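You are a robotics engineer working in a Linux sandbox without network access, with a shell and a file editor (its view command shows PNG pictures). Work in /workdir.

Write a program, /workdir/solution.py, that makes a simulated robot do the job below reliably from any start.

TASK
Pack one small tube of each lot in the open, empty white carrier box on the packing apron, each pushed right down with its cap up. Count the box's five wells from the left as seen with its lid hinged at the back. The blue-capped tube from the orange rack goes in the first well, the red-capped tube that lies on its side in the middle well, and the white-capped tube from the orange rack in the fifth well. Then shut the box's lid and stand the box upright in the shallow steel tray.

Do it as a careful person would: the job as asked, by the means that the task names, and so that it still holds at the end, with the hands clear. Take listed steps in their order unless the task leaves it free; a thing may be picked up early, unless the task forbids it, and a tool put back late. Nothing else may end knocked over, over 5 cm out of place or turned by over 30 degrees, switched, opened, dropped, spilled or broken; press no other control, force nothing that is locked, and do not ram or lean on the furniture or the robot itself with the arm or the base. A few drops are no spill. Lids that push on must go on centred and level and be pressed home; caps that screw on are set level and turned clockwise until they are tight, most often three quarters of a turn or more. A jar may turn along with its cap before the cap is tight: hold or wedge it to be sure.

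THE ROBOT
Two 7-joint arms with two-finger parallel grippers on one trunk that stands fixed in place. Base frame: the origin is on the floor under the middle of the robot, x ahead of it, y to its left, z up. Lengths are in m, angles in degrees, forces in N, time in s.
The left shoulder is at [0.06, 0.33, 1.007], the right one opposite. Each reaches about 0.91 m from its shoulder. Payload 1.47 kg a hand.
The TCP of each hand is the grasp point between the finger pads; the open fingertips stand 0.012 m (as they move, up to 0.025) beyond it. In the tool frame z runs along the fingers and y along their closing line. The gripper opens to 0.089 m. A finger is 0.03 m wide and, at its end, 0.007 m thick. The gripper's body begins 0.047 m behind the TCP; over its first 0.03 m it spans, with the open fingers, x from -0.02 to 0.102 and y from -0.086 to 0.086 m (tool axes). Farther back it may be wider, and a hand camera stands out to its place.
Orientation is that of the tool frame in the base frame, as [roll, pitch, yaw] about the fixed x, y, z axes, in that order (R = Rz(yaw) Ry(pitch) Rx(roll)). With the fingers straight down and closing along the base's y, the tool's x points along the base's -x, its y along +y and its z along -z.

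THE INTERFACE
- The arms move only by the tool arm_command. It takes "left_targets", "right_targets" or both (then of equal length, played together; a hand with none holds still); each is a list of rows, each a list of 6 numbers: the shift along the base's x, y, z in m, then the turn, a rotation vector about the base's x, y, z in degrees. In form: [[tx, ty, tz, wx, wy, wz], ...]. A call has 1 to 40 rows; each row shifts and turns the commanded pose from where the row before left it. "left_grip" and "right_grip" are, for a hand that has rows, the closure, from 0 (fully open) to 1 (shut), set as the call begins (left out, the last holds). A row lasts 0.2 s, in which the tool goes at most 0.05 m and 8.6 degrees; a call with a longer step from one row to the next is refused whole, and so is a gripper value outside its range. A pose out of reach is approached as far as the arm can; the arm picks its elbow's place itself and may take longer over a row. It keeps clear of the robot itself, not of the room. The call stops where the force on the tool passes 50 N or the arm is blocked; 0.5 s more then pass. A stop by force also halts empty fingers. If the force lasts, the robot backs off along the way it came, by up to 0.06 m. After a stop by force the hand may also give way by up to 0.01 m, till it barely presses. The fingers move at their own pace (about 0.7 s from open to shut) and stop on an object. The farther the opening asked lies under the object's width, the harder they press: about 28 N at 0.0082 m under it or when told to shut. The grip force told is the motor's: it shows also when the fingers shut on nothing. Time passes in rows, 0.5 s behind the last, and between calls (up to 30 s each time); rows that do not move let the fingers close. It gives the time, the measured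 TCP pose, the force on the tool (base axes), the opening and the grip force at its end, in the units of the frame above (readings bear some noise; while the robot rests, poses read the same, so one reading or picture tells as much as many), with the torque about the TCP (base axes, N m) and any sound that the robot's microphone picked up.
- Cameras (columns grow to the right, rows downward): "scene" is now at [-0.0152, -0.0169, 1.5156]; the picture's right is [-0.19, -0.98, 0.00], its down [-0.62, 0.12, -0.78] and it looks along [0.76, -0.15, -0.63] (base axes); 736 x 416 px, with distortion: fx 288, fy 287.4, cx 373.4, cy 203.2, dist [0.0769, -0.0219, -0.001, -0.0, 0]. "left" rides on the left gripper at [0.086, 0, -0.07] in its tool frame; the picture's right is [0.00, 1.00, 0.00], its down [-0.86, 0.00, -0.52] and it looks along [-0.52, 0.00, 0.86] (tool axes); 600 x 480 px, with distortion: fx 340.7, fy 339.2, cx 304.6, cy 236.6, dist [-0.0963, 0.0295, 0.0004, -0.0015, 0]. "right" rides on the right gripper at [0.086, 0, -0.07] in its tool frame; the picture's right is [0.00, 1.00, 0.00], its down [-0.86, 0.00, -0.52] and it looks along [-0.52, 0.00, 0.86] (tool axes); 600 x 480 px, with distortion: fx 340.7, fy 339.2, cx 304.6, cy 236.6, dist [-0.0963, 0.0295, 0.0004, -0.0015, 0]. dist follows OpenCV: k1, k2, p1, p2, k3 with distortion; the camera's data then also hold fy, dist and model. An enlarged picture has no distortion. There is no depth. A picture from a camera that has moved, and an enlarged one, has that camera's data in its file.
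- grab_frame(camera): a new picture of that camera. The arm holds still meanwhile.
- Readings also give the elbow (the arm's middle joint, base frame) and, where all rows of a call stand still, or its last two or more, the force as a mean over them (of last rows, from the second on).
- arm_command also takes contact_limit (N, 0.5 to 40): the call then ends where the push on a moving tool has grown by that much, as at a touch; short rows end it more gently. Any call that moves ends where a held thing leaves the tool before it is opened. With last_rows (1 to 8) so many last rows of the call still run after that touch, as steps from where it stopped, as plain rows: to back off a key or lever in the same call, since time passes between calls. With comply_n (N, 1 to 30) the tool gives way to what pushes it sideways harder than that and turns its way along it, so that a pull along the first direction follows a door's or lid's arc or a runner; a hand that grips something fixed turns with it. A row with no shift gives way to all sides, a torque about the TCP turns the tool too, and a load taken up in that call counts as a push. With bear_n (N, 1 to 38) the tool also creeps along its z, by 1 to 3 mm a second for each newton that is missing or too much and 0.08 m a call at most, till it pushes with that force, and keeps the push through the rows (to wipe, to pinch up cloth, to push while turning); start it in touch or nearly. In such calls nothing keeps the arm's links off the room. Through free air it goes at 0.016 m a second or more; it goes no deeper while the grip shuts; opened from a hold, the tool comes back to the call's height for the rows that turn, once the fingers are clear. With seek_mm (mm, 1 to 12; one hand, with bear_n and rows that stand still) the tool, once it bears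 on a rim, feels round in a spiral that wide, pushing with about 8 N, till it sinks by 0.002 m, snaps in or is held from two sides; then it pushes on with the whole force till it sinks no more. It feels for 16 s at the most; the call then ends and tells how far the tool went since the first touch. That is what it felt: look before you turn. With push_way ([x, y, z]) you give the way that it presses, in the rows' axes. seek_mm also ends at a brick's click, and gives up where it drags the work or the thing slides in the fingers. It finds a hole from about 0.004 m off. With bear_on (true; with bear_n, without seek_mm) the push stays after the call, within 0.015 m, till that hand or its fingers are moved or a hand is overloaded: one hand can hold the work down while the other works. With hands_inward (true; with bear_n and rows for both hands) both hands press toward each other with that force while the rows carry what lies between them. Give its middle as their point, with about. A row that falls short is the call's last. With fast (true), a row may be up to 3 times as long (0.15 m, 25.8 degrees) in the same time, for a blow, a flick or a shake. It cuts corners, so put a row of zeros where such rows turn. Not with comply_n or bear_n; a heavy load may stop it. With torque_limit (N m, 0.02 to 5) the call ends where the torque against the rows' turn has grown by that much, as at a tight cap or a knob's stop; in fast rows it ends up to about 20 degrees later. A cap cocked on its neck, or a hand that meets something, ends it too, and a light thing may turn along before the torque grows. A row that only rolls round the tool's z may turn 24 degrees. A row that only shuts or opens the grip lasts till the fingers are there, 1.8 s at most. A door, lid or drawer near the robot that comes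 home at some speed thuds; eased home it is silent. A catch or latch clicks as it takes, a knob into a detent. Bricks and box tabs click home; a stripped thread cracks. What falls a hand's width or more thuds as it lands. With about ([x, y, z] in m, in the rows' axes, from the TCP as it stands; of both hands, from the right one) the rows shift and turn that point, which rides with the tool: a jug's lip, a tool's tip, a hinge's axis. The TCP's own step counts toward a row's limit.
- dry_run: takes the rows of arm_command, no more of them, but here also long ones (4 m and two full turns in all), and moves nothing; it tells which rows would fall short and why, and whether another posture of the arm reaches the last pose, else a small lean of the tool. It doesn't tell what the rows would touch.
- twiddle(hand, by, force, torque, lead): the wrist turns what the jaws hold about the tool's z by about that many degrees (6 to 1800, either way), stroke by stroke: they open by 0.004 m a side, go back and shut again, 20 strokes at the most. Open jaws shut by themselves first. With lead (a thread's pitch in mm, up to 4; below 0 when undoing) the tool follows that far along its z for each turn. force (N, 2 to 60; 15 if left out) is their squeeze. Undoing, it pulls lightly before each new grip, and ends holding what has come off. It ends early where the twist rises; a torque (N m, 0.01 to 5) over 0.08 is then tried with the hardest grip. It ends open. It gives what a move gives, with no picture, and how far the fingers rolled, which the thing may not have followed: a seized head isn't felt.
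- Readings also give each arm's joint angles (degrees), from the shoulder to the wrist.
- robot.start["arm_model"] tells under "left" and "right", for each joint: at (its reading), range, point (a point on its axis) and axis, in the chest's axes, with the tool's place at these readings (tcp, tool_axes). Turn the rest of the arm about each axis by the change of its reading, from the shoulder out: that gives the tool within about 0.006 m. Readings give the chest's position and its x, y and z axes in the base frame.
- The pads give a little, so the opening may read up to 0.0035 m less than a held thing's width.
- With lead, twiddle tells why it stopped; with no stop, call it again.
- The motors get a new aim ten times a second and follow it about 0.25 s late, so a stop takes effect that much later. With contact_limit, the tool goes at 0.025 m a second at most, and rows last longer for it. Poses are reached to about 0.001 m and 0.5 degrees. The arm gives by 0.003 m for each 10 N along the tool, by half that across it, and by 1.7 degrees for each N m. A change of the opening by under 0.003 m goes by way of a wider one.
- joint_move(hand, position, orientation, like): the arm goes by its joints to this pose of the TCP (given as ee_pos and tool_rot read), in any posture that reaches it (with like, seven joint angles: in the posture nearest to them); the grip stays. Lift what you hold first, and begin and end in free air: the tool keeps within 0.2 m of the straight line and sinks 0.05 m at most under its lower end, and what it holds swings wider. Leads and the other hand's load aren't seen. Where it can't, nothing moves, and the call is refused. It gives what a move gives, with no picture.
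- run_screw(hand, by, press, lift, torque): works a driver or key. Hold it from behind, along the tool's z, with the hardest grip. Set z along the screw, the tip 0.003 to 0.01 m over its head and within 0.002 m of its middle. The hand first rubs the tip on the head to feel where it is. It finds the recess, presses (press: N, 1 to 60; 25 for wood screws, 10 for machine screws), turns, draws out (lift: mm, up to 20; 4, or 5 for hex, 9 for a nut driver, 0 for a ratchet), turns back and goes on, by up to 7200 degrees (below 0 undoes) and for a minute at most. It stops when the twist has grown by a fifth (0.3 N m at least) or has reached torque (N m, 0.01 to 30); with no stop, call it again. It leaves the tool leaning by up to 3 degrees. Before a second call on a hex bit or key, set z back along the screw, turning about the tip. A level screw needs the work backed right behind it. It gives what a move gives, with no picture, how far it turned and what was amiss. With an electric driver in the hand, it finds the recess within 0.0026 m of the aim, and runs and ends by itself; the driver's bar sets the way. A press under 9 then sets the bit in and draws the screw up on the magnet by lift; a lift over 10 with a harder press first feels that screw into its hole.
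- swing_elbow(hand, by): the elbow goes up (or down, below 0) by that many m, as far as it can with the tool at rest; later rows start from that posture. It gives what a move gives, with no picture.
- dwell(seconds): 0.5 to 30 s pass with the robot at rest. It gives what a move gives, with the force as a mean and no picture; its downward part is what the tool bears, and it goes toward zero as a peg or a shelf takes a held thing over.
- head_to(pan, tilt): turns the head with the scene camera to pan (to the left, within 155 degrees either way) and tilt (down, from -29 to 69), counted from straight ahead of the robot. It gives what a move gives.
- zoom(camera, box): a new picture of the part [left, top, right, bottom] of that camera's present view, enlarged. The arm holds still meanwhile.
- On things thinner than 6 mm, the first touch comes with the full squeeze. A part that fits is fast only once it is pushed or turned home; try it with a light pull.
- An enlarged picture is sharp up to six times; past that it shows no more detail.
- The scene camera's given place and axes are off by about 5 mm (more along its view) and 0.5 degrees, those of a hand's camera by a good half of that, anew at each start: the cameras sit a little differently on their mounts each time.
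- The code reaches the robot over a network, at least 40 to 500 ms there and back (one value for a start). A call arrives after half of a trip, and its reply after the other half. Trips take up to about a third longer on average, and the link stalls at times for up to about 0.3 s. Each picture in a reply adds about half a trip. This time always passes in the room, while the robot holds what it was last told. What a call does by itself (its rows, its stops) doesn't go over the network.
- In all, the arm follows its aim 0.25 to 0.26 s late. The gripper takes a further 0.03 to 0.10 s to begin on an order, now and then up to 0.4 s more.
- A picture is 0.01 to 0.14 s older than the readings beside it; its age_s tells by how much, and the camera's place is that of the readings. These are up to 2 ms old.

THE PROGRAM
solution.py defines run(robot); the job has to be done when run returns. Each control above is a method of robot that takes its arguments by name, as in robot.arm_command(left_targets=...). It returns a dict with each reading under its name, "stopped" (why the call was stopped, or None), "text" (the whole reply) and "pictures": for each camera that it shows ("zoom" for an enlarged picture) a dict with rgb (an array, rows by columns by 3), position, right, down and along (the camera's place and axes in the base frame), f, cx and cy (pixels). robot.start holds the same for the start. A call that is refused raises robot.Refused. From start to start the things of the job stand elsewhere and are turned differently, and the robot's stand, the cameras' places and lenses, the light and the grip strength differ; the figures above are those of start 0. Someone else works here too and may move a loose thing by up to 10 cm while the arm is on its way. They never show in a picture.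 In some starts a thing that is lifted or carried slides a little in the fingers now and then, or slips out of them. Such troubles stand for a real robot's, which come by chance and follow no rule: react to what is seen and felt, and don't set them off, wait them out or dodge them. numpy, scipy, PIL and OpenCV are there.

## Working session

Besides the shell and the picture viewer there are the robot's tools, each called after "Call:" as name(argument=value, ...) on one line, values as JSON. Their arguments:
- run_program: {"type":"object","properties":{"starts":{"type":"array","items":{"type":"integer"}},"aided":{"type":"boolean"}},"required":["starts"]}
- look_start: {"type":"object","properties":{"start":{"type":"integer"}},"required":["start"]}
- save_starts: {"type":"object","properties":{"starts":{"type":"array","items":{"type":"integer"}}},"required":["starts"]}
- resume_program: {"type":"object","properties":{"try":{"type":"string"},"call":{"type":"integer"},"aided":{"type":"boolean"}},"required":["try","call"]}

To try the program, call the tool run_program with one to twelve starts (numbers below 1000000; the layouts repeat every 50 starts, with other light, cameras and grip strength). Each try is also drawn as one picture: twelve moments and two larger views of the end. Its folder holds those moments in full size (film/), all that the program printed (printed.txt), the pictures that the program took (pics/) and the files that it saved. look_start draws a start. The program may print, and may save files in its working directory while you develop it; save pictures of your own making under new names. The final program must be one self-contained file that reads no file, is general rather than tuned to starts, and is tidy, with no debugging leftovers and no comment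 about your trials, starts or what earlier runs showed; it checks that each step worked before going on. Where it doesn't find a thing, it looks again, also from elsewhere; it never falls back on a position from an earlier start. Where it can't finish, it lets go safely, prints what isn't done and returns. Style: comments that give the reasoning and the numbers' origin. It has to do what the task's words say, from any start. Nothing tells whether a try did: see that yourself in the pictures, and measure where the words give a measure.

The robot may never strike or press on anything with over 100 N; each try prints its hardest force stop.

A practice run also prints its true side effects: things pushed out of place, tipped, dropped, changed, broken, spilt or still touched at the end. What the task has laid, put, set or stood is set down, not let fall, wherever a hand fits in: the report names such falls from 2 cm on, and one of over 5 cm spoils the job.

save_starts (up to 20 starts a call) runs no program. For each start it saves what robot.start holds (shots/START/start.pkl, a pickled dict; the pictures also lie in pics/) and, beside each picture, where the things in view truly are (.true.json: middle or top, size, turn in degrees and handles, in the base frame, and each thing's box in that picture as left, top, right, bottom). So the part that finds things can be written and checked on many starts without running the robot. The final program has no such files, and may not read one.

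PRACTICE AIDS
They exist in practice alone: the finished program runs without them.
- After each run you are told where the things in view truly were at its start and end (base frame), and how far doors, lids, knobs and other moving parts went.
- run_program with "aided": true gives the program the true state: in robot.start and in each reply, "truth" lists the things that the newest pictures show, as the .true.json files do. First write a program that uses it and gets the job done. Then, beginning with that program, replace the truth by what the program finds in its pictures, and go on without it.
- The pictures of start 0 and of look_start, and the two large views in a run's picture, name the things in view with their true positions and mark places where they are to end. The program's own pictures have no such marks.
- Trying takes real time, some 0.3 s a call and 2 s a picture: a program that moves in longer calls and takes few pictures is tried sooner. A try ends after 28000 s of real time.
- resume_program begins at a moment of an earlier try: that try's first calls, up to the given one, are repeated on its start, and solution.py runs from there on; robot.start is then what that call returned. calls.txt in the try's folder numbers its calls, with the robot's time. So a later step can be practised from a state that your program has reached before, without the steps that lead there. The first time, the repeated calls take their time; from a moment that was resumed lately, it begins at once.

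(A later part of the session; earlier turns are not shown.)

```bash
cd /workdir && cat src/c_things.py src/d_eyes.py
```

```text
# ------------------------------------------------------------------------------------ the things
# Their sizes are measured on enlarged pictures of them. The colour bounds lie half way between
# the colours that they tell apart.

class Thing:
    """Something on the apron, given by the middle of its underside and the heading of its x axis.

    SIZE is its bounding block and VIEW the width of a picture that shows it well. SPAN is how far
    it can be turned either way before it looks the same, PLAY how coarsely it may be searched for.
    What is carried goes at one of its LEVELS over the table, with the fingers asked to shut
    SQUEEZE under its thickness; they come down on it slowly over the last DIVE.
    """

    SPAN, PLAY = 90, 0.004

    def __init__(self, foot, yaw, name):
        self.foot, self.yaw, self.name = np.array(foot, float), float(wrap(yaw)), name
        self.axes = turned(yaw)

    def at(self, foot, yaw):
        return type(self)(foot, yaw, self.name)

    def place(self, points):
        return self.foot + np.asarray(points) @ self.axes.T

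    def local(self, points):
        return (points - self.foot) @ self.axes

    @property
    def crown(self):
        return self.foot + UP * self.SIZE[2]

    def blocks(self):
        return [Block(self.foot, self.yaw, self.SIZE)]

    def shape(self):
        return np.vstack([block.shape() for block in self.blocks()])

    def sights(self, picture):
        """Pairs of a picture, in the tint that shows it best, and an outline to be sought there."""
        return [(picture, self.EDGES)]

    def exact_sights(self, picture):
        return self.sights(picture)

    def looks_right(self, picture):
        """Whether more than the outline fits."""
        return True

    def hunt(self, pictures, reach, span, depth=0.0):
        """The likeliest pose within reach, span and depth of this one, and its score."""
        places = self.foot + lattice((-reach, reach), (-reach, reach), (-depth, depth), step=1.5 * self.PLAY)
        sights = [sight for picture in pictures for sight in self.sights(picture)]
        poses, scores = search(sights, places, self.yaw, min(span, self.SPAN), self.PLAY)
        return self.at(poses[0, :3], poses[0, 3]), scores[0]

    def refined(self, pictures, depth=0.0):
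        """The exact pose near this one, and the share of the outline that is seen there."""
        sights = [sight for picture in pictures for sight in self.exact_sights(picture)]
        pose, share = fit(sights, np.r_[self.foot, self.yaw], (0.005, 0.005, depth, 5 * (self.SPAN > 0)))
        return self.at(pose[:3], pose[3]), share


class Rack(Thing):
    SIZE, VIEW = (0.136, 0.058, 0.022), 0.22
    HOLES = lattice((-0.052, 0.052), (-0.013, 0.013), (0.003, 0.003), step=0.0261)

    def sights(self, picture):
        return [(picture.tinted("orange"), rectangle(*self.SIZE, sign=-1))]


class Tray(Thing):
    SIZE, VIEW, PLAY = (0.130, 0.090, 0.016), 0.24, 0.005
    EDGES = rectangle(0.127, 0.087, 0.015, corner=0.012)  # the rim's crest, without the round corners
    FLOOR = 0.004

    def contains(self, points):
        """Whether points are over the flat part of the floor."""
        return (np.abs(self.local(points)[..., :2]) < [0.056, 0.036]).all(-1)

    def walls(self):
        return [Block(self.place(np.multiply(middle, side)), self.yaw, size) for side in (1, -1)
                for middle, size in (((0.0605, 0, 0), (0.009, 0.09, 0.016)), ((0, 0.0405, 0), (0.13, 0.009, 0.016)))]


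class ShutBox(Thing):
    SIZE, VIEW = (0.080, 0.022, 0.052), 0.15
    EDGES = rectangle(*SIZE)
    # It is carried just clear of the table, of the tray's rim and the rack, or of anything.
    LEVELS, SQUEEZE, DIVE = (0.012, 0.034, 0.065), 0.006, 0.025

    def looks_right(self, picture):
        # The lid is blank, where open wells or the tray's rim show steps of 20 % and more.
        lid = self.place(lattice((-0.035, 0.035), (-0.007, 0.007), (0.052, 0.052), step=0.001))
        marks = np.abs(steps(picture.light, max(1, 0.0004 * picture.scale(self.crown))))
        return np.percentile(picture.read(marks, lid), 99) < 0.12

    def grasps(self):
        """Across its thickness, with the fingertips down to its middle and well over the tray's rim."""
        return [Grasp(Pose(self.place([0, 0, 0.028]), self.yaw + turn, lean, (0, 0, 0.025)), 0.045, 0.022)
                for turn in (0, 180) for lean in (15, 30)]


class Box(Thing):
    """The open box. Its x runs from the first well to the fifth, and the lid is hinged toward +y."""

    SIZE, VIEW, SPAN = (0.080, 0.022, 0.051), 0.15, 180
    # The rim's inner edge at the front and the ends, then the tip of the lid's flap, the fold
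    # between flap and lid, and the lid's two sides.
    RIM = np.vstack([line((-0.0395, -0.0105, 0.051), (0.0395, -0.0105, 0.051), 20, 1),
                     line((-0.0395, 0.0105, 0.051), (-0.0395, -0.0105, 0.051), 10, 1),
                     line((0.0395, -0.0105, 0.051), (0.0395, 0.0105, 0.051), 10, 1)])
    FLAP = line((0.034, 0.0135, 0.0739), (-0.034, 0.0135, 0.0739), 12, 1)
    EDGES = np.vstack([RIM, FLAP, line((0.04, 0.0218, 0.07), (-0.04, 0.0218, 0.07), 8),
                       line((0.04, 0.0106, 0.051), (0.04, 0.0218, 0.07), 4),
                       line((-0.04, 0.0106, 0.051), (-0.04, 0.0218, 0.07), 4)])
    LEVELS, SQUEEZE, DIVE = (0.007, 0.026, 0.06), 0.006, 0.025

    def well(self, colour, height):
        return self.place([0.015 * (WELLS[colour] - 3), 0, height])

    def blocks(self):
        return super().blocks() + [Block(self.place([0, 0.017, 0]), self.yaw, (0.080, 0.012, 0.075))]

    def exact_sights(self, picture):
        # The lid tells the front from the back, but it can bend.
        return [(picture, self.RIM)]

    def looks_right(self, picture):
        # The machine's nests have the same outline but are black.
        return picture.colour(self.place(self.FLAP[:, :3] + [0, 0.004, -0.002])).mean() > -0.6

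    def views(self, hand, slant=0):
        """Poses for looking at it from straight above and from four sides; slant spares reach."""
        sides = ((0, 32, 0.22), (-75, 45, 0.18), (-38, 12, 0.18), (38, 12, 0.18), (75, 45, 0.18))
        return [viewpoint(self.crown, hand.radial(self.foot) + turn * (1 - slant / 120), lean + slant, distance)
                for turn, lean, distance in sides]

    def side_grasp(self, end):
        """Across the thickness at one end (-1 or 1), coming in so flat that it passes under the lid."""
        pose = Pose(self.place([0.02 * end, 0, 0.03]), self.yaw + 90 + 90 * end, 55, (0.015, 0, 0.024))
        return Grasp(pose, 0.045, 0.022, -pose.axes[:, 2])

    def grasps(self):
        """From above by both ends, which the open fingers just span, or else from the side."""
        return [Grasp(Pose(self.place([0, -0.004, 0.034]), self.yaw + turn, lean, (0, 0, 0.013)), OPEN, 0.080)
                for turn in (90, -90) for lean in (0, 12, -12, 25)] + [self.side_grasp(-1), self.side_grasp(1)]


class Tube(Thing):
    """A tube, named by its cap's colour. It is 0.047 long and 0.010 thick; its cap 0.0083 and 0.0126."""

    PLAY = 0.002
    # It is carried clear of the table, the rack, the box's rim or the lid, with the full squeeze.
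    LEVELS, SQUEEZE, DIVE = (0.012, 0.031, 0.061, 0.09), 0.013, 0.012
    WIDTH = 0.032  # the fingers come with 0.01 to spare on each side of the cap

    @property
    def ends(self):
        return self.place([self.TOP, self.BOTTOM])

    def along(self, distance):
        return self.TOP + distance * unit(self.BOTTOM - self.TOP)

    def sights(self, picture):
        return [(picture.tinted(self.name), cylinder(self.TOP, self.along(0.0083), 0.0063, self.local(picture.eye)))]

    def looks_right(self, picture):
        colour = picture.colour(self.place(self.CAP + lattice((-0.003, 0.003), (-0.003, 0.003), (0, 0), step=0.002)))
        red, blue = colour @ TINTS["red"], colour @ TINTS["blue"]
        return self.name == ("red" if red > 0.45 else "blue" if blue > 0.135 else "white" if blue > -0.1 else None)


# A tube that is to be packed is held by its cap at 30 degrees to the fingers. It then hangs from
# a corner of their tips, and the hand stays clear of the open lid as the tube goes down.

class StandingTube(Tube):
    SIZE, VIEW, SPAN = (0.013, 0.013, 0.047), 0.07, 0
    TOP, BOTTOM = np.array([0, 0, 0.047]), np.zeros(3)
    CAP = np.array([0, 0, 0.0425])  # where the cap's colour is read
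    UPRIGHT = 30                    # the hand's lean at which the held tube stands upright

    def cap_grasps(self, hand):
        return [Grasp(Pose(self.crown, hand.radial(self.foot) + turn, 30, (0.008, 0, 0.0165)), self.WIDTH, 0.013)
                for turn in (-8, 30, -45)]


class LyingTube(Tube):
    """Its x runs from the cap to the bottom."""

    SIZE, VIEW, SPAN = (0.047, 0.013, 0.013), 0.10, 180
    TOP, BOTTOM = np.array([-0.0235, 0, 0.0066]), np.array([0.0235, 0, 0.0051])
    CAP, UPRIGHT = np.array([-0.0195, 0, 0.012]), -30

    def sights(self, picture):
        # The cap alone leaves the turn unsure; the body and the label's blue band settle it.
        eye, across = self.local(picture.eye), np.array([0, 0.004, 0])
        a, b = self.along(0.0324) + UP * 0.0045, self.along(0.0343) + UP * 0.0045
        band = np.vstack([line(a - across, a + across, 6, 1), line(b + across, b - across, 6, 1)])
        return super().sights(picture) + [(picture, flanks(self.along(0.011), self.BOTTOM, 0.005, eye)),
                                          (picture.tinted("blue"), band)]

    def cap_grasps(self, hand):
        # The hand will stand the tube up by leaning back 90 degrees while it turns toward the
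        # robot. The wrist can follow that if the cap points roughly to this hand's own side.
        pose = Pose(self.place([-0.016, 0, 0]), self.yaw, 60, tip_corner(self.WIDTH))
        return [Grasp(pose, self.WIDTH, 0.013)] if 35 < -hand.side * hand.twist(pose) < 125 else []

    def grasps(self):
        """To lay it down in another place or direction: across the body, or else by both ends."""
        across = [Grasp(Pose(self.place([x, 0, 0]), self.yaw + turn, lean, tip_corner(self.WIDTH)), self.WIDTH, 0.011)
                  for lean in (0, 20, 40) for x, turn in ((-0.008, 0), (0.017, 180))]
        # With a corner of the fingers at its ends, it can be taken from alongside a wall, or from afar.
        return across + [Grasp(Pose(self.foot - heading(yaw) * back, yaw, lean, tip_corner(0.062)), 0.062, 0.047)
                         for lean, back in ((20, 0.003), (45, 0), (65, -0.002)) for yaw in (self.yaw + 90, self.yaw - 90)]


# ------------------------------------------------------------------------------------ the scene

# Shares of an outline that lie on edges. A thing shows 0.7 or more of its own; clutter and
# look-alikes stay under LIKELY as a rule, and well under SURE.
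LIKELY, SURE = 0.6, 0.75


class Scene:
    """What the hand cameras have found on the apron."""

    def __init__(self, link, hands):
        self.link, self.hands = link, hands
        self.table = 0.82  # the bench's nominal height, until study_box has measured it
        self.edge = None   # the x of its front edge
        self.things = {}

    def blocks(self, *but):
        return [block for name, thing in self.things.items() if name not in but for block in thing.blocks()]

    def fixtures(self, front=0.0):
        """The strip where the machine's low nests stand: from 0.31 behind the edge, or from that x."""
        return Block(np.array([max(front, self.edge + 0.31) + 0.1, 0, self.table]), 0, (0.2, 2.0, 0.024))

    def obstacles(self, thing, *but):
        """What fingers must keep off as they take a thing, which may lie in the tray or on the rack."""
        blocks = self.blocks(thing.name, "tray", *but) + self.things["tray"].walls()
        if thing.foot[2] < self.table + 0.002:
            blocks.append(self.fixtures(thing.shape()[:, 0].max() + 0.005))
        return [block for block in blocks if block.foot[2] + block.size[2] > thing.foot[2] + 0.001]

    def apron(self, front, back, step, sides=(-0.52, 0.34)):
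        """Places on the table, from so far to so far behind its edge; the apron's width by default."""
        return lattice((self.edge + front, self.edge + back), sides, (self.table, self.table), step=step)

    def look(self, hand, at=None, width=None):
        """A whole picture, or an enlarged one that is so wide at that place."""
        if not self.link.at_rest:
            # A picture is older than its readings, so the arm has to be quite still.
            self.link.call("dwell", seconds=0.5)
        if at is None:
            data = self.link.call("grab_frame", camera=hand.name)["pictures"][hand.name]
        else:
            ahead = (at - hand.place(CAMERA)) @ hand.axes @ CAMERA_AXES
            middle, whole = through_lens(hand.lens, ahead), np.array(hand.lens["rgb"].shape[1::-1])
            size = whole * np.clip(width / ahead[2] * hand.lens["f"] / whole[0], 1 / 6, 1)
            corner = np.clip([middle.real, middle.imag] - size / 2, 0, whole - size)
            box = np.r_[corner, corner + size].astype(int).tolist()
            data = self.link.call("zoom", camera=hand.name, box=box)["pictures"]["zoom"]
        hand.offsets.append(data["position"] - hand.place(CAMERA))
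        picture = Picture(data, hand, self.hands)
        if hand.steel is None:
            hand.steel = np.median(picture.colours[picture.clear > 0], axis=0)
        return picture

    def recognise(self, hands, thing, reach, span):
        """Look closely for a thing near where it is expected; gives it and its share."""
        pictures = [self.look(hand, thing.crown, thing.VIEW) for hand in hands]
        # Until its mount is known, a camera may be some 0.006 nearer or farther than it is told.
        depth = 0.0 if hands[0].calibrated else 0.006
        found, share = thing.hunt(pictures, reach, span, depth)[0].refined(pictures, depth)
        share *= found.looks_right(pictures[0])
        return found.at(np.r_[found.foot[:2], thing.foot[2]], found.yaw), share

    def confirm(self, name, *hands, reach=0.009):
        """Measure a known thing again; someone may have moved it."""
        found, share = self.recognise(hands, self.things[name], reach, 10)
        if share < LIKELY:
            raise Trouble(f"the {name}{' tube' * (name in WELLS)} is not seen where it should be")
        self.things[name] = found
        return found

    def find_edge(self, pictures):
        """The table's front edge: a long step across the view from the dark floor to bright steel."""
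        places = lattice((0.3, 0.65), (0, 0), (self.table, self.table), step=0.004)
        edge = line((0, -0.35, 0), (0, 0.25, 0), 80, 1)
        poses, scores = search([(picture, edge) for picture in pictures], places, 0, 0, 0.004, finest=0.004)
        return poses[0, 0] if scores[0] > 0.1 else None

    def hints(self, kind, name, places, pictures):
        """The five likeliest poses of a thing among the places, each with the hand that sees it."""
        hints = []
        for picture in pictures:
            # Bare steel is smooth and need not be searched.
            crowns = places + UP * kind.SIZE[2]
            busy = blurred(np.abs(steps(picture.light, 1)), 0.35 * kind.SIZE[1] * np.median(picture.scale(crowns)))
            worth = places[picture.shows(crowns) & (picture.read(busy, crowns) > 0.035)]
            if not len(worth):
                continue
            thing = kind(worth.mean(0), 0, name)
            poses, scores = search(thing.sights(picture), worth, 0, kind.SPAN, kind.PLAY, finest=kind.PLAY)
            for _ in range(4):
                if len(poses) and scores[0] > 0.25:
                    foot = poses[0, :3]
                    if kind is not Tray and "tray" in self.things and self.things["tray"].contains(foot):
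                        foot = foot + UP * Tray.FLOOR
                    hints.append((scores[0], picture.hand, thing.at(foot, poses[0, 3])))
                    apart = np.linalg.norm(poses[:, :2] - poses[0, :2], axis=1) > 0.02
                    poses, scores = poses[apart], scores[apart]
        return [hint[1:] for hint in sorted(hints, key=lambda hint: -hint[0])[:5]]

    def candidates(self, name, kinds, depth, pictures):
        """Hints for each kind in turn; the later searches are only made if they are asked for."""
        if name not in WELLS:
            for kind in kinds:
                # The rack's place is behind the apron, in line with the machine's fixtures.
                places = self.apron(0.01, 0.43 if kind is Rack else depth, 1.5 * kind.PLAY)
                yield from self.hints(kind, name, places, pictures)
            return
        places = self.apron(0.01, depth, 0.003)
        places = places[clearance(places[:, None], self.blocks("tray", name)) > 0.004]
        rack = self.things.get("rack")
        if rack and name != "red":
            # These tubes come from the rack, and one that has slipped may lie on top of it.
            holes = rack.HOLES[:, None] + lattice((-0.006, 0.006), (-0.006, 0.006), (0, 0), step=0.003)
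            nearest = min(self.hands, key=lambda hand: np.linalg.norm(hand.tcp - rack.foot))
            closer = [self.look(nearest, rack.crown, rack.VIEW)]
            yield from self.hints(StandingTube, name, rack.place(holes.reshape(-1, 3)), closer)
            top = lattice((-0.068, 0.068), (-0.029, 0.029), (rack.SIZE[2],) * 2, step=0.003)
            places = np.vstack([places, rack.place(top)])
        for kind in kinds:
            yield from self.hints(kind, name, places, pictures)

    def survey(self, boxes, tubes):
        """Find the rack, the tray, the box (as one of these kinds) and these tubes afresh.

        Both hands look down from side by side, high enough to see the whole apron. The fingers
        hide a part of it, so they look from up to three places, and ever farther back: the
        machine's fixtures begin 0.29 behind the edge.
        """
        wanted = {"rack": [Rack], "tray": [Tray], "box": boxes}
        wanted.update({name: [LyingTube, StandingTube] for name in WELLS if name in tubes})
        self.things, shares = {}, dict.fromkeys(wanted, LIKELY)
        for x, y, depth in ((0.53, -0.06, 0.255), (0.45, -0.11, 0.3), (0.60, -0.01, 0.36)):
            for hand in self.hands:
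                hand.release(OPEN)
                hand.swing_to(Pose([x, y + 0.19 * hand.side, self.table + 0.28], 0, 40))
            pictures = [self.look(hand) for hand in self.hands]
            self.edge = self.edge or self.find_edge(pictures)
            for name, kinds in wanted.items():
                if self.edge is None or shares[name] >= SURE:
                    continue
                for hand, hint in self.candidates(name, kinds, depth, pictures):
                    found, share = self.recognise([hand], hint, 0.012, 180)
                    if share > shares[name]:
                        self.things[name], shares[name] = found, share
                    if share >= SURE:
                        break
            if min(shares.values()) >= SURE:
                return
        missing = [name + " tube" * (name in WELLS) for name in wanted if name not in self.things]
        if missing:
            raise Trouble("not found: " + ", ".join(missing))

    def study_box(self, hand):
        """Look at the open box from all round, to learn its pose and how this camera sits on its mount.

        A tube has only about 0.001 to spare in its well, and the mount is off by several times
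        that. Its error turns with the hand while the box stays, so the views tell them apart.
        """
        box, pictures = self.things["box"], []
        for views in zip(*(box.views(hand, slant) for slant in (0, 10, 20, 30))):
            for view in list(filter(hand.reaches, views))[:1]:
                hand.fly(view)
                pictures.append(self.look(hand, box.crown, box.VIEW))
        if len(pictures) < 3:
            raise Trouble("the box stands too far away to be looked at from all sides")

        # One view can mistake the side of the hinge, on which the wells' order depends; all vote.
        readings = [[box.at(box.foot, box.yaw + flip).hunt([picture], 0.012, 10, 0.006) for picture in pictures]
                    for flip in (0, 180)]
        seen = [found for found, _ in max(readings, key=lambda reading: sum(score for _, score in reading))]

        # The unknowns are the box's pose and the mount, the latter with the errors told for it.
        # Once one hand has measured the table's height, it holds for the other too.
        first = not any(other.calibrated for other in self.hands)
        slack = np.array([0.01, 0.01, 0.01 if first else 0.0003, 5, 0.003, 0.003, 0.005, 0.006, 0.006, 0.006])
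        corners = Box.RIM[[0, 19, 20, 39]]
        for _ in range(2):  # the second pass mends a view that had locked on a wrong edge
            pixels = [picture.project(one.refined([picture], 0.01)[0].place(corners[:, :3]))
                      for picture, one in zip(pictures, seen)]
            guess = np.r_[seen[0].foot[:2], self.table, seen[0].yaw]

            def misses(change):
                points = placed(corners, guess + change[:4])[0]
                errors = np.concatenate([(picture.project(points, change[4:]) - at) / picture.scale(points)
                                         for picture, at in zip(pictures, pixels)])
                return np.r_[errors.real, errors.imag]

            change = robust(misses, slack, 0.0002)
            pose, hand.mount = guess + change[:4], change[4:]
            seen = [box.at(pose[:3], pose[3])] * len(pictures)
        box, share = seen[0].refined(pictures)
        hand.calibrated = share >= LIKELY
        if not hand.calibrated:
            hand.mount = np.zeros(6)
            raise Trouble("the views of the box do not agree")
        if first:
            rise = UP * (box.foot[2] - self.table)
            self.things = {name: thing.at(thing.foot + rise, thing.yaw) for name, thing in self.things.items()}
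            self.table = box.foot[2]
        self.things["box"] = box.at(np.r_[box.foot[:2], self.table], box.yaw)
```

```bash
cd /workdir && cat src/e_job.py
```

```text
# ------------------------------------------------------------------------------------ the job

class Job:
    """The steps of the job. Forces of 2 to 4 N stand for a touch: the readings' noise is about 1 N."""

    def __init__(self, robot):
        link = Link(robot)
        self.left, self.right = self.hands = Hand(link, "left"), Hand(link, "right")
        self.scene = Scene(link, self.hands)
        self.loose = set(WELLS)  # the tubes that are known to be outside the box
        self.packed = set()      # those that were seen in their wells and felt to be right down
        self.lid_tried = False
        self.barred = []         # poses of grasps that turned out not to work
        self.load = None         # the thing last taken, and the tool's place, axes and pose just then

    @property
    def box(self):
        return self.scene.things["box"]

    def other(self, hand):
        return self.right if hand is self.left else self.left

    # ---- handling

    def park(self, hand):
        """Take a hand up and to its own side, out of the other's way and view."""
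        rest = Pose([0.50, hand.side * 0.46, self.scene.table + 0.23], 0, 35)
        if np.linalg.norm(hand.tcp - rest.tcp) > 0.01:
            # A move by the joints may sink by 0.05, and the open lid is 0.075 high.
            rise = self.scene.table + 0.17 - hand.tcp[2]
            if rise > 0:
                hand.shift(UP * rise, 0.03)
            hand.swing_to(rest)

    def fits(self, hand, grasp, thing, *but):
        """Whether a hand can come down to a grasp, clear of other things and of the machine."""
        wrist = grasp.pose.place([0, 0, -0.25])
        return (hand.reaches(grasp.pose, grasp.off(0.04, 0.06))
                and not any(np.linalg.norm(wrist - pose.place([0, 0, -0.25])) < 0.03 for pose in self.barred)
                and (wrist[0] < self.scene.edge + 0.25 or wrist[2] > self.scene.table + 0.2)
                and clearance(grasp.shape(), self.scene.obstacles(thing, *but)) > 0.004)

    def take(self, hand, thing, grasp):
        """Close in on a grasp, and grip."""
        lying = isinstance(thing, LyingTube)
        before, pose = (grasp.off(back, 0.005 * lying) for back in (thing.DIVE, 0.0))
        met = hand.go(grasp.off(0.04), before, step=0.015, touch=4)
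        if not met:
            hand.settle(before)
        if met or hand.go(pose, step=0.005, touch=4):
            self.barred.append(grasp.pose)
            raise Trouble(f"the {hand.name} hand met something on its way to a grasp")
        if lying:
            # The fingertips must reach under the tube's middle: feel for the table, and stay just
            # over it with what they grow in length as they shut.
            hand.shift(-UP * 0.008, 0.001, touch=2)
            hand.shift(UP * 0.0012 + hand.axes @ (tip_corner(grasp.width) - tip_corner(grasp.thickness)))
        hand.grip(grasp.thickness, thing.SQUEEZE)
        self.load = thing, hand.tcp, hand.axes, grasp._replace(pose=hand.pose)

    def in_hand(self, points):
        """Points of the load as it stood when it was taken, in the tool frame."""
        _, tcp, axes, _ = self.load
        return (points - tcp) @ axes

    def carry(self, hand, goal, levels):
        thing, scene = self.load[0], self.scene
        shape, blocks = self.in_hand(thing.shape()), scene.blocks(thing.name) + [scene.fixtures()]
        # First straight up, to the lowest level at which the load is clear of everything.
        for level in levels:
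            lift = UP * (scene.table + level - hand.place(shape)[:, 2].min())
            if lift[2] > 0.004 and clearance(hand.place(shape) + lift, blocks) > 0.005:
                break
        start, manner = hand.pose.moved(lift), {"point": shape.mean(0), "step": 0.02, "turn": 7}
        way = route(hand, start, goal, shape, levels, blocks, scene.table, scene.edge)
        # The arm gets round a limit that it overruns only a little, by swinging its elbow.
        if hand.ease(start, *way, **manner) < -10:
            self.barred.append(hand.pose)
            raise Trouble(f"the {hand.name} arm cannot carry it there from this grasp")
        hand.shift(lift)
        hand.go(*way, **manner)

    def set_down(self, hand, grasp):
        """Lower the load till it touches, a little farther if it has slid up, and let go."""
        if not hand.go(grasp.off(0, -0.005), step=0.002, touch=2.5):
            hand.shift(-UP * 0.01, 0.002, touch=2.5)
        hand.release(grasp.width)
        hand.go(grasp.off(0.04), grasp.off(0.04, 0.06), step=0.02)

    def spots(self, near):
        """Places on the middle of the apron, back from the edge and short of the machine, nearest first."""
        spots = self.scene.apron(0.07, 0.22, 0.01, (-0.25, 0.2))
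        return spots[np.argsort(np.linalg.norm(spots[:, :2] - near[:2], axis=1))]

    def is_free(self, thing, margin):
        return clearance(thing.shape(), self.scene.blocks(thing.name)) > margin

    def in_tray(self, thing):
        return self.scene.things["tray"].contains(thing.shape()).all()

    def move(self, name, goals):
        """Move a thing to the best of the goals, (cost, thing there), that one grasp can bring it to.

        The costs are in degrees, to which come those of the hand's twist and lean. A lean over 30
        counts far more, as it brings the wrist near to flipping over.
        """
        thing, options = self.scene.things[name], []
        goals = [(cost, goal) for cost, goal in goals if self.in_tray(goal) or self.is_free(goal, 0.008)]
        ends = [goal.grasps() for _, goal in goals]
        for hand in self.hands:
            for k, grasp in enumerate(thing.grasps()):
                if hand.calibrated and self.fits(hand, grasp, thing):
                    for (cost, goal), there in zip(goals, ends):
                        if self.fits(hand, there[k], goal):
                            twist = max(abs(hand.twist(grasp.pose)), abs(hand.twist(there[k].pose)))
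                            lean = abs(grasp.pose.lean) + 6 * max(0, grasp.pose.lean - 30)
                            options.append((cost + lean + 0.1 * twist, hand, k, goal))
        for _, hand, k, goal in sorted(options, key=lambda option: option[0])[:100]:
            grasp, end = thing.grasps()[k], goal.grasps()[k]
            hover = grasp.off(0.04, 0.06)  # high enough to see over the lid
            then = grasp.pose, end.pose, end.off(0.04, 0.06)
            if hand.posture(hand.over(hover), hover, *then)[0] > 10:
                break
        else:
            raise Trouble(f"the {name}{' tube' * (name in WELLS)} cannot be grasped where it is")
        self.park(self.other(hand))
        hand.fly(hover, then=then, width=grasp.width)
        thing = self.scene.confirm(name, hand, reach=0.012)
        self.take(hand, thing, thing.grasps()[k])
        self.carry(hand, end.off(0, thing.LEVELS[1 if self.in_tray(goal) else 0]), thing.LEVELS)
        if self.in_tray(goal):
            self.scene.confirm("tray", hand)
        self.set_down(hand, end)
        self.scene.things[name] = goal
        self.scene.confirm(name, hand, reach=0.012)
        self.park(hand)

    # ---- making ready

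    def cap_grasp(self, tube, *but):
        """The first hand and grasp (by its number) that can take a tube as it is needed for packing."""
        for hand in (self.right, self.left):
            for k, grasp in enumerate(tube.cap_grasps(hand)):
                if self.fits(hand, grasp, tube, *but):
                    return hand, k
        return None

    def suits(self, box, margin):
        """Whether both hands can work on the box there: lid at the back, with room around it."""
        if abs(wrap(box.yaw + 90)) > 8 or not self.is_free(box, 0.018 + margin):
            return False
        # The farthest reaches are those over the end wells: from the front with a tube, and from
        # the side to press it. The right hand also has to look at the box from all round.
        box = box.at(box.foot + [margin, 0, 0], box.yaw)
        return self.right.reaches(*box.views(self.right)) and all(
            hand.reaches(Pose(box.well(name, 0.13), box.yaw + 90 - turn * hand.side, 33))
            for hand in self.hands for name in ("blue", "white") for turn in (0, 90))

    def working_place(self):
        """The box as it should stand; as it does, unless there is a clearly better place.

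        A tube that slips can skitter some 0.1, so the best place is 0.17 from the table's edge,
        which is as far from the machine's fixtures, and in the middle of both reaches. The box
        must leave room to take each loose tube from above. If it is in the way of the grasp by
        the cap, that tube has to be laid elsewhere first, which is worth 0.04.
        """
        above, by_cap = [], []
        for tube in (self.scene.things[name] for name in self.loose):
            way = self.cap_grasp(tube, "box")
            if way:
                (by_cap if isinstance(tube, LyingTube) else above).append(tube.cap_grasps(way[0])[way[1]])
            if isinstance(tube, LyingTube):
                above += [grasp for grasp in tube.grasps()
                          if any(self.fits(hand, grasp, tube, "box") for hand in self.hands)][:1]
        above, by_cap = (np.reshape([grasp.shape() for grasp in grasps], (-1, 3)) for grasps in (above, by_cap))

        def distance(foot):
            depth = foot[..., 0] - self.scene.edge
            return np.abs(depth - 0.17) + 2 * np.maximum(0, 0.13 - depth) + 0.1 * np.abs(foot[..., 1])

        def cost(box, margin):
            if clearance(above, box.blocks()) < 0.006 + margin or not self.suits(box, margin):
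                return np.inf
            return distance(box.foot) + 0.04 * (clearance(by_cap, box.blocks()) < 0.008 + margin)

        best, least = self.box, cost(self.box, 0.0) - 0.025
        spots = self.spots(self.box.foot)
        for spot in spots[np.argsort(distance(spots))]:
            if distance(spot) < least:
                # The margin allows for the box's sliding in the fingers.
                there = cost(self.box.at(spot, -90), 0.007)
                if there < least:
                    best, least = self.box.at(spot, -90), there
        if least == np.inf:
            raise Trouble("there is no room to work on the box")
        return best

    def half_way(self):
        """A free place near both shoulders, where the box can be taken anew in any direction."""
        spots = self.spots(np.array([0.55, 0.04]))
        return spots[np.argmax(clearance(spots[:, None], self.scene.blocks("box")) > 0.065)]

    def stage(self):
        """Bring the box to its working place, in two goes if one grasp cannot turn it that far."""
        for _ in range(4):
            place = self.working_place()
            if place is self.box:
                return
            spot = self.half_way()
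            self.move("box", [(0, place)] + [(90 + abs(short), place.at(spot, place.yaw + short))
                                            for short in range(-180, 180, 15)])
        raise Trouble("the box could not be brought to its working place")

    def lay_ready(self, name):
        """Lay a tube where it can be taken by its cap: across the apron, with room around it."""
        tube, goals = self.scene.things[name], []
        if not isinstance(tube, LyingTube):
            raise Trouble(f"the {name} tube cannot be grasped where it is")
        near = np.array([self.scene.edge + 0.16, tube.foot[1]])
        for spot in self.spots(near)[::2]:
            for goal in (tube.at(spot, -90), tube.at(spot, 90)):
                # It must still be within grasp if it comes down 0.01 off its place.
                nearby = [goal.at(spot + off, goal.yaw) for off in lattice((-0.01, 0.01), (-0.01, 0.01), (0, 0), step=0.02)]
                if len(goals) < 30 and self.is_free(goal, 0.035) and all(map(self.cap_grasp, nearby)):
                    goals.append((200 * np.linalg.norm(spot[:2] - near), goal))
        self.move(name, goals)

    # ---- packing

    def pick(self, name):
        """Take a tube by its cap; gives the hand that holds it."""
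        for _ in range(2):
            if not self.cap_grasp(self.scene.things[name]):
                self.lay_ready(name)
        tube = self.scene.things[name]
        way = self.cap_grasp(tube)
        if not way:
            raise Trouble(f"the {name} tube cannot be taken by its cap")
        hand, k = way
        pose, lean = tube.cap_grasps(hand)[k].pose, tube.UPRIGHT
        packing = Pose(self.box.well(name, 0.1), self.box.yaw + np.copysign(90, lean), lean)
        hand.fly(viewpoint(tube.crown, pose.yaw, 36, 0.22), then=(pose, packing))
        # A look from above, and a last one from just over the grasp.
        for reach, height in ((0.012, 0.04), (0.006, None)):
            tube = self.scene.confirm(name, hand, reach=reach)
            grasps = tube.cap_grasps(hand)
            if not grasps:
                raise Trouble(f"the {name} tube has turned out of reach")
            if height:
                hand.go(grasps[k].off(height), width=tube.WIDTH)
        self.take(hand, tube, grasps[k])
        return hand

    def sight_bottom(self, hand, bottom):
        """Measure with both cameras where the held tube's lower end is, in the tool frame."""
        expected = hand.place(bottom)
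        pictures = [self.scene.look(one, expected, 0.06) for one in (self.other(hand), hand)]
        for picture in pictures:
            picture.clear[:] = 1  # it is seen between the fingers, closer to them than their mask's margin
        sights = [(picture, arc(TCP, -UP, 0.005, picture.eye - expected)) for picture in pictures]
        # The tube can slide and swing between the pads, but hardly along their closing line.
        places = expected + lattice((-0.008, 0.008), (-0.003, 0.003), (-0.008, 0.008), step=0.001) @ hand.axes.T
        pose, share = fit(sights, search(sights, places, 0, 0, 0.001)[0][0], (0.003, 0.003, 0.003, 0))
        if share < 0.55:
            raise Trouble("the tube does not hang from the fingers as it should")
        return (pose[:3] - hand.tcp) @ hand.axes

    def insert(self, hand):
        """Lower the held tube into its well as far as the fingers can follow, and let it slide down."""
        tube, watcher = self.load[0], self.other(hand)
        top, bottom = self.in_hand(tube.ends)

        def over(height, aside=TCP):
            """The pose with the tube upright, its bottom so high in its well, and the hand in front."""
            lean = np.degrees(np.arctan2((top - bottom)[0], (bottom - top)[2]))
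            lean = np.copysign(np.clip(abs(lean), 26, 35), lean)
            at = self.box.well(tube.name, height) + self.box.axes @ aside
            return Pose(at, self.box.yaw + np.copysign(90, lean), lean, bottom)

        # The tube comes from in front of its own well, so that it cannot slip into another.
        gate = [0, -0.032, 0]
        self.carry(hand, over(tube.LEVELS[0], gate), tube.LEVELS)
        # The other hand looks along the row of wells, across the holding hand's own view.
        view = viewpoint(self.box.well(tube.name, 0.065), self.box.yaw + 90 - 90 * watcher.side, 76, 0.25)
        watcher.fly(view.moved(UP * 0.05 - heading(view.yaw) * 0.05), view)
        hand.go(over(0.061, gate), step=0.012, point=bottom)
        for aside in np.array([[0, 0, 0], [0, 0, 0], [1, 0, 0], [-1, 0, 0], [0, 1, 0], [0, -1, 0]]) * 0.0009:
            self.scene.confirm("box", watcher, hand, reach=0.006)
            self.loose.discard(tube.name)  # should it slip from here on, its well is the first place to look
            hand.go(over(0.060), step=0.012, point=bottom)
            bottom = self.sight_bottom(hand, bottom)
            hand.settle(over(0.056, aside), bottom)
            # The wells proper begin at the dividers, 0.035 high; steer the bottom down to there.
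            for height in (0.049, 0.043, 0.039, 0.036):
                hand.shift((over(height, aside).place(bottom) - hand.place(bottom)) * [0.8, 0.8, 1])
            # Go on down till the fingertips' slanting edge is 0.001 over the front wall's rim.
            near, far = self.box.local(hand.place(np.array([[-0.015, 0, 0.025], [0.015, 0, 0.025]])))
            room = near[2] + (far[2] - near[2]) * (-0.011 - near[1]) / (far[1] - near[1]) - 0.052
            if room < 0.006:
                raise Trouble("the tube has slid too far up between the fingers")
            if not hand.shift(-UP * min(room, 0.02), 0.002, touch=3):
                break
            # It stands on a divider. Draw it out and measure again, then feel round a little.
            hand.go(over(0.061), over(0.061, gate), step=0.012, point=bottom)
        else:
            raise Trouble(f"the {tube.name} tube does not enter its well")
        hand.release(0.021)
        del self.scene.things[tube.name]
        hand.shift(UP * 0.02 - self.box.axes[:, 1] * 0.01)
        hand.shift(UP * 0.04 - self.box.axes[:, 1] * 0.04, 0.02)
        self.park(hand)

    def press(self, hand, name):
        """See that a tube is in its well, and push it right down with a corner of the shut fingers."""
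        yaw = self.box.yaw + 90 - 90 * hand.side
        hand.fly(viewpoint(self.box.crown, yaw, 35, 0.17), then=(Pose(self.box.well(name, 0.07), yaw, 35),))
        box = self.scene.confirm("box", hand)
        # It may be on the well's floor, 0.002 high, or still about where the fingers let it go.
        caps = (StandingTube(box.well(name, height), 0, name) for height in (0.002, 0.009, 0.016))
        if not any(self.scene.recognise([hand], cap, 0.003, 0)[1] > 0.7 for cap in caps):
            self.loose.add(name)
            raise Trouble(f"the {name} tube is not seen in its well")
        # Right down, the cap's top is 0.049 high. Pressing a little forward of its middle spares the lid.
        home = Pose(box.well(name, 0.049) - box.axes[:, 1] * 0.002, yaw, 35, tip_corner(0.0))
        hand.go(home.moved(UP * 0.035), width=0.0)
        hand.settle(home.moved(UP * 0.035))
        if not hand.go(home.moved(UP * 0.005), step=0.005, touch=4):
            hand.settle(home.moved(UP * 0.005))
        for force in (3, 8):
            hand.shift(UP * (home.tcp[2] - 0.004 - hand.tcp[2]), 0.001, touch=force)
            down = hand.tcp[2] < home.tcp[2] + 0.0012
            if down:
                break
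        hand.shift(UP * 0.05)
        self.park(hand)
        if not down:
            raise Trouble(f"the {name} tube does not go right down")
        self.packed.add(name)

    def shut_lid(self):
        """The left hand steadies the light box by its end, and a right finger folds the lid over."""
        holder, pusher, along = self.left, self.right, self.box.axes[:, 0]
        hold = self.box.side_grasp(-1)
        holder.fly(hold.off(0.05, 0.03), then=(hold.pose,), width=hold.width)
        box = self.scene.confirm("box", holder)
        self.take(holder, box, box.side_grasp(-1))

        width = 0.05  # so wide that the front finger stays clear of the box

        def finger(back, height):
            """The pose with the rear finger's tip so far behind the wells and so high."""
            return Pose(box.place([0.013, back - width / 2, height]), box.yaw + 180, 45, tip_corner(width))

        # The finger goes down behind the lid, draws it forward and presses its front edge home.
        pusher.fly(finger(0.034, 0.11).moved(along * 0.06), finger(0.034, 0.10), width=width)
        pusher.go(finger(0.034, 0.057), step=0.01)
        pusher.settle(finger(0.034, 0.057))
        self.lid_tried = True
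        for back, height in ((0.010, 0.059), (-0.003, 0.058), (-0.008, 0.054), (-0.008, 0.048)):
            touched = pusher.go(finger(back, height), step=0.002, touch=4)
        # The shut lid is 0.052 high; 0.002 more would be 5 degrees ajar.
        home = touched and box.local(pusher.place(tip_corner(width)))[2] < 0.054
        pusher.shift(UP * 0.03)
        pusher.shift(along * 0.06 + UP * 0.02, 0.02)
        holder.release(hold.width)
        holder.go(hold.off(0.05), hold.off(0.08, 0.02), step=0.015)
        for hand in self.hands:
            self.park(hand)
        if not home:
            raise Trouble("the lid was not felt to come home")
        self.scene.things["box"] = ShutBox(box.foot, box.yaw, "box")

    def stand_in_tray(self):
        """Move the shut box till it is seen to stand wholly on the tray's floor."""
        hand = self.right
        for _ in range(4):
            tray = self.scene.things["tray"]
            hand.fly(viewpoint(tray.foot, hand.radial(tray.foot), 35, 0.27))
            tray = self.scene.confirm("tray", hand, reach=0.015)
            if self.in_tray(self.box) and self.in_tray(self.scene.confirm("box", hand)):
                self.park(hand)
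                return
            # Lengthwise it has the most room. If no hand reaches both box and tray, it takes two goes.
            goals = [(0, self.box.at(tray.foot + UP * tray.FLOOR, tray.yaw + turn)) for turn in (0, 180)]
            self.move("box", goals + [(90, self.box.at(self.half_way(), yaw)) for yaw in (-90, 90)])
        raise Trouble("the box does not stand wholly in the tray")

    def work(self):
        """Do what is left of the job, going by a fresh look."""
        self.scene.survey([ShutBox, Box] if self.lid_tried else [Box], self.loose)
        if isinstance(self.box, Box):
            nearer = min(self.hands, key=lambda hand: np.linalg.norm(self.box.foot - SHOULDER[hand.name]))
            for hand in (nearer, self.other(nearer)):
                if hand is nearer or not hand.calibrated:
                    self.park(self.other(hand))
                    self.scene.study_box(hand)
                    self.stage()
            for hand in self.hands:
                self.park(hand)
            for name in WELLS:
                presser = self.left
                if name in self.loose:
                    self.stage()
                    hand = self.pick(name)
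                    self.insert(hand)
                    presser = self.other(hand)
                if name not in self.packed:
                    self.press(presser, name)
            self.shut_lid()
        self.park(self.left)
        self.stand_in_tray()

    # ---- after trouble

    def put_down(self, hand):
        """Set the load down as it stood or lay: where it was taken, or on the nearest free place."""
        thing, tcp, _, grasp = self.load
        if np.linalg.norm(hand.tcp - tcp) < 0.003:
            return  # it has not been lifted
        for spot in np.vstack([np.r_[thing.foot[:2], self.scene.table], self.spots(thing.foot)]):
            there, end = thing.at(spot, thing.yaw), grasp._replace(pose=grasp.pose.moved(spot - thing.foot))
            if self.is_free(there, 0.02) and self.fits(hand, end, there):
                # Things may no longer be where they were seen, so it goes over all and comes down by touch.
                self.carry(hand, end.off(0, thing.LEVELS[-1]), thing.LEVELS[-1:])
                self.set_down(hand, end)
                return
        raise Trouble("there is no free place to put it down")

    def lower(self, hand):
        """Lower the load where it is till it bears on something."""
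        hand.shift(-UP * 0.12, 0.003, touch=2.5)

    def withdraw(self, hand):
        """Let go and leave along the fingers, which is clear of whatever is between them."""
        hand.release(min(OPEN, hand.opening + 0.012))
        if hand.tcp[2] < self.scene.table + 0.12:
            hand.shift(-hand.axes[:, 2] * 0.05)
        self.park(hand)

    def clear_up(self):
        """Get both hands empty and out of the way, the one that is already empty first."""
        for hand in sorted(self.hands, key=lambda hand: hand.holds is not None):
            if hand.holds is not None and isinstance(self.load[0], Tube):
                self.loose.add(self.load[0].name)
            for step in (self.put_down, self.lower):
                if hand.holds is None or attempt(step, hand):
                    break
            # The stop for a lost load can come as late as in the next call.
            any(attempt(self.withdraw, hand) for _ in range(3))

    def undone(self):
        steps = [f"the {name}-capped tube is not packed" for name in WELLS if name not in self.packed]
        if not isinstance(self.scene.things.get("box"), ShutBox):
            steps.append("the lid is not known to be shut")
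        return steps + ["the box is not known to stand in the tray"]


def attempt(step, *arguments):
    """Run a step and tell whether it went through. No fault may keep the hands from letting go."""
    try:
        step(*arguments)
    except Exception as trouble:
        print(f"Trouble: {trouble}")
        return False
    return True


def run(robot):
    job = Job(robot)
    for _ in range(8):
        if attempt(job.work):
            print("Done: the three tubes are packed, and the shut box stands in the tray.")
            return
        job.clear_up()
    print("Not done: " + "; ".join(job.undone()) + ".")
```

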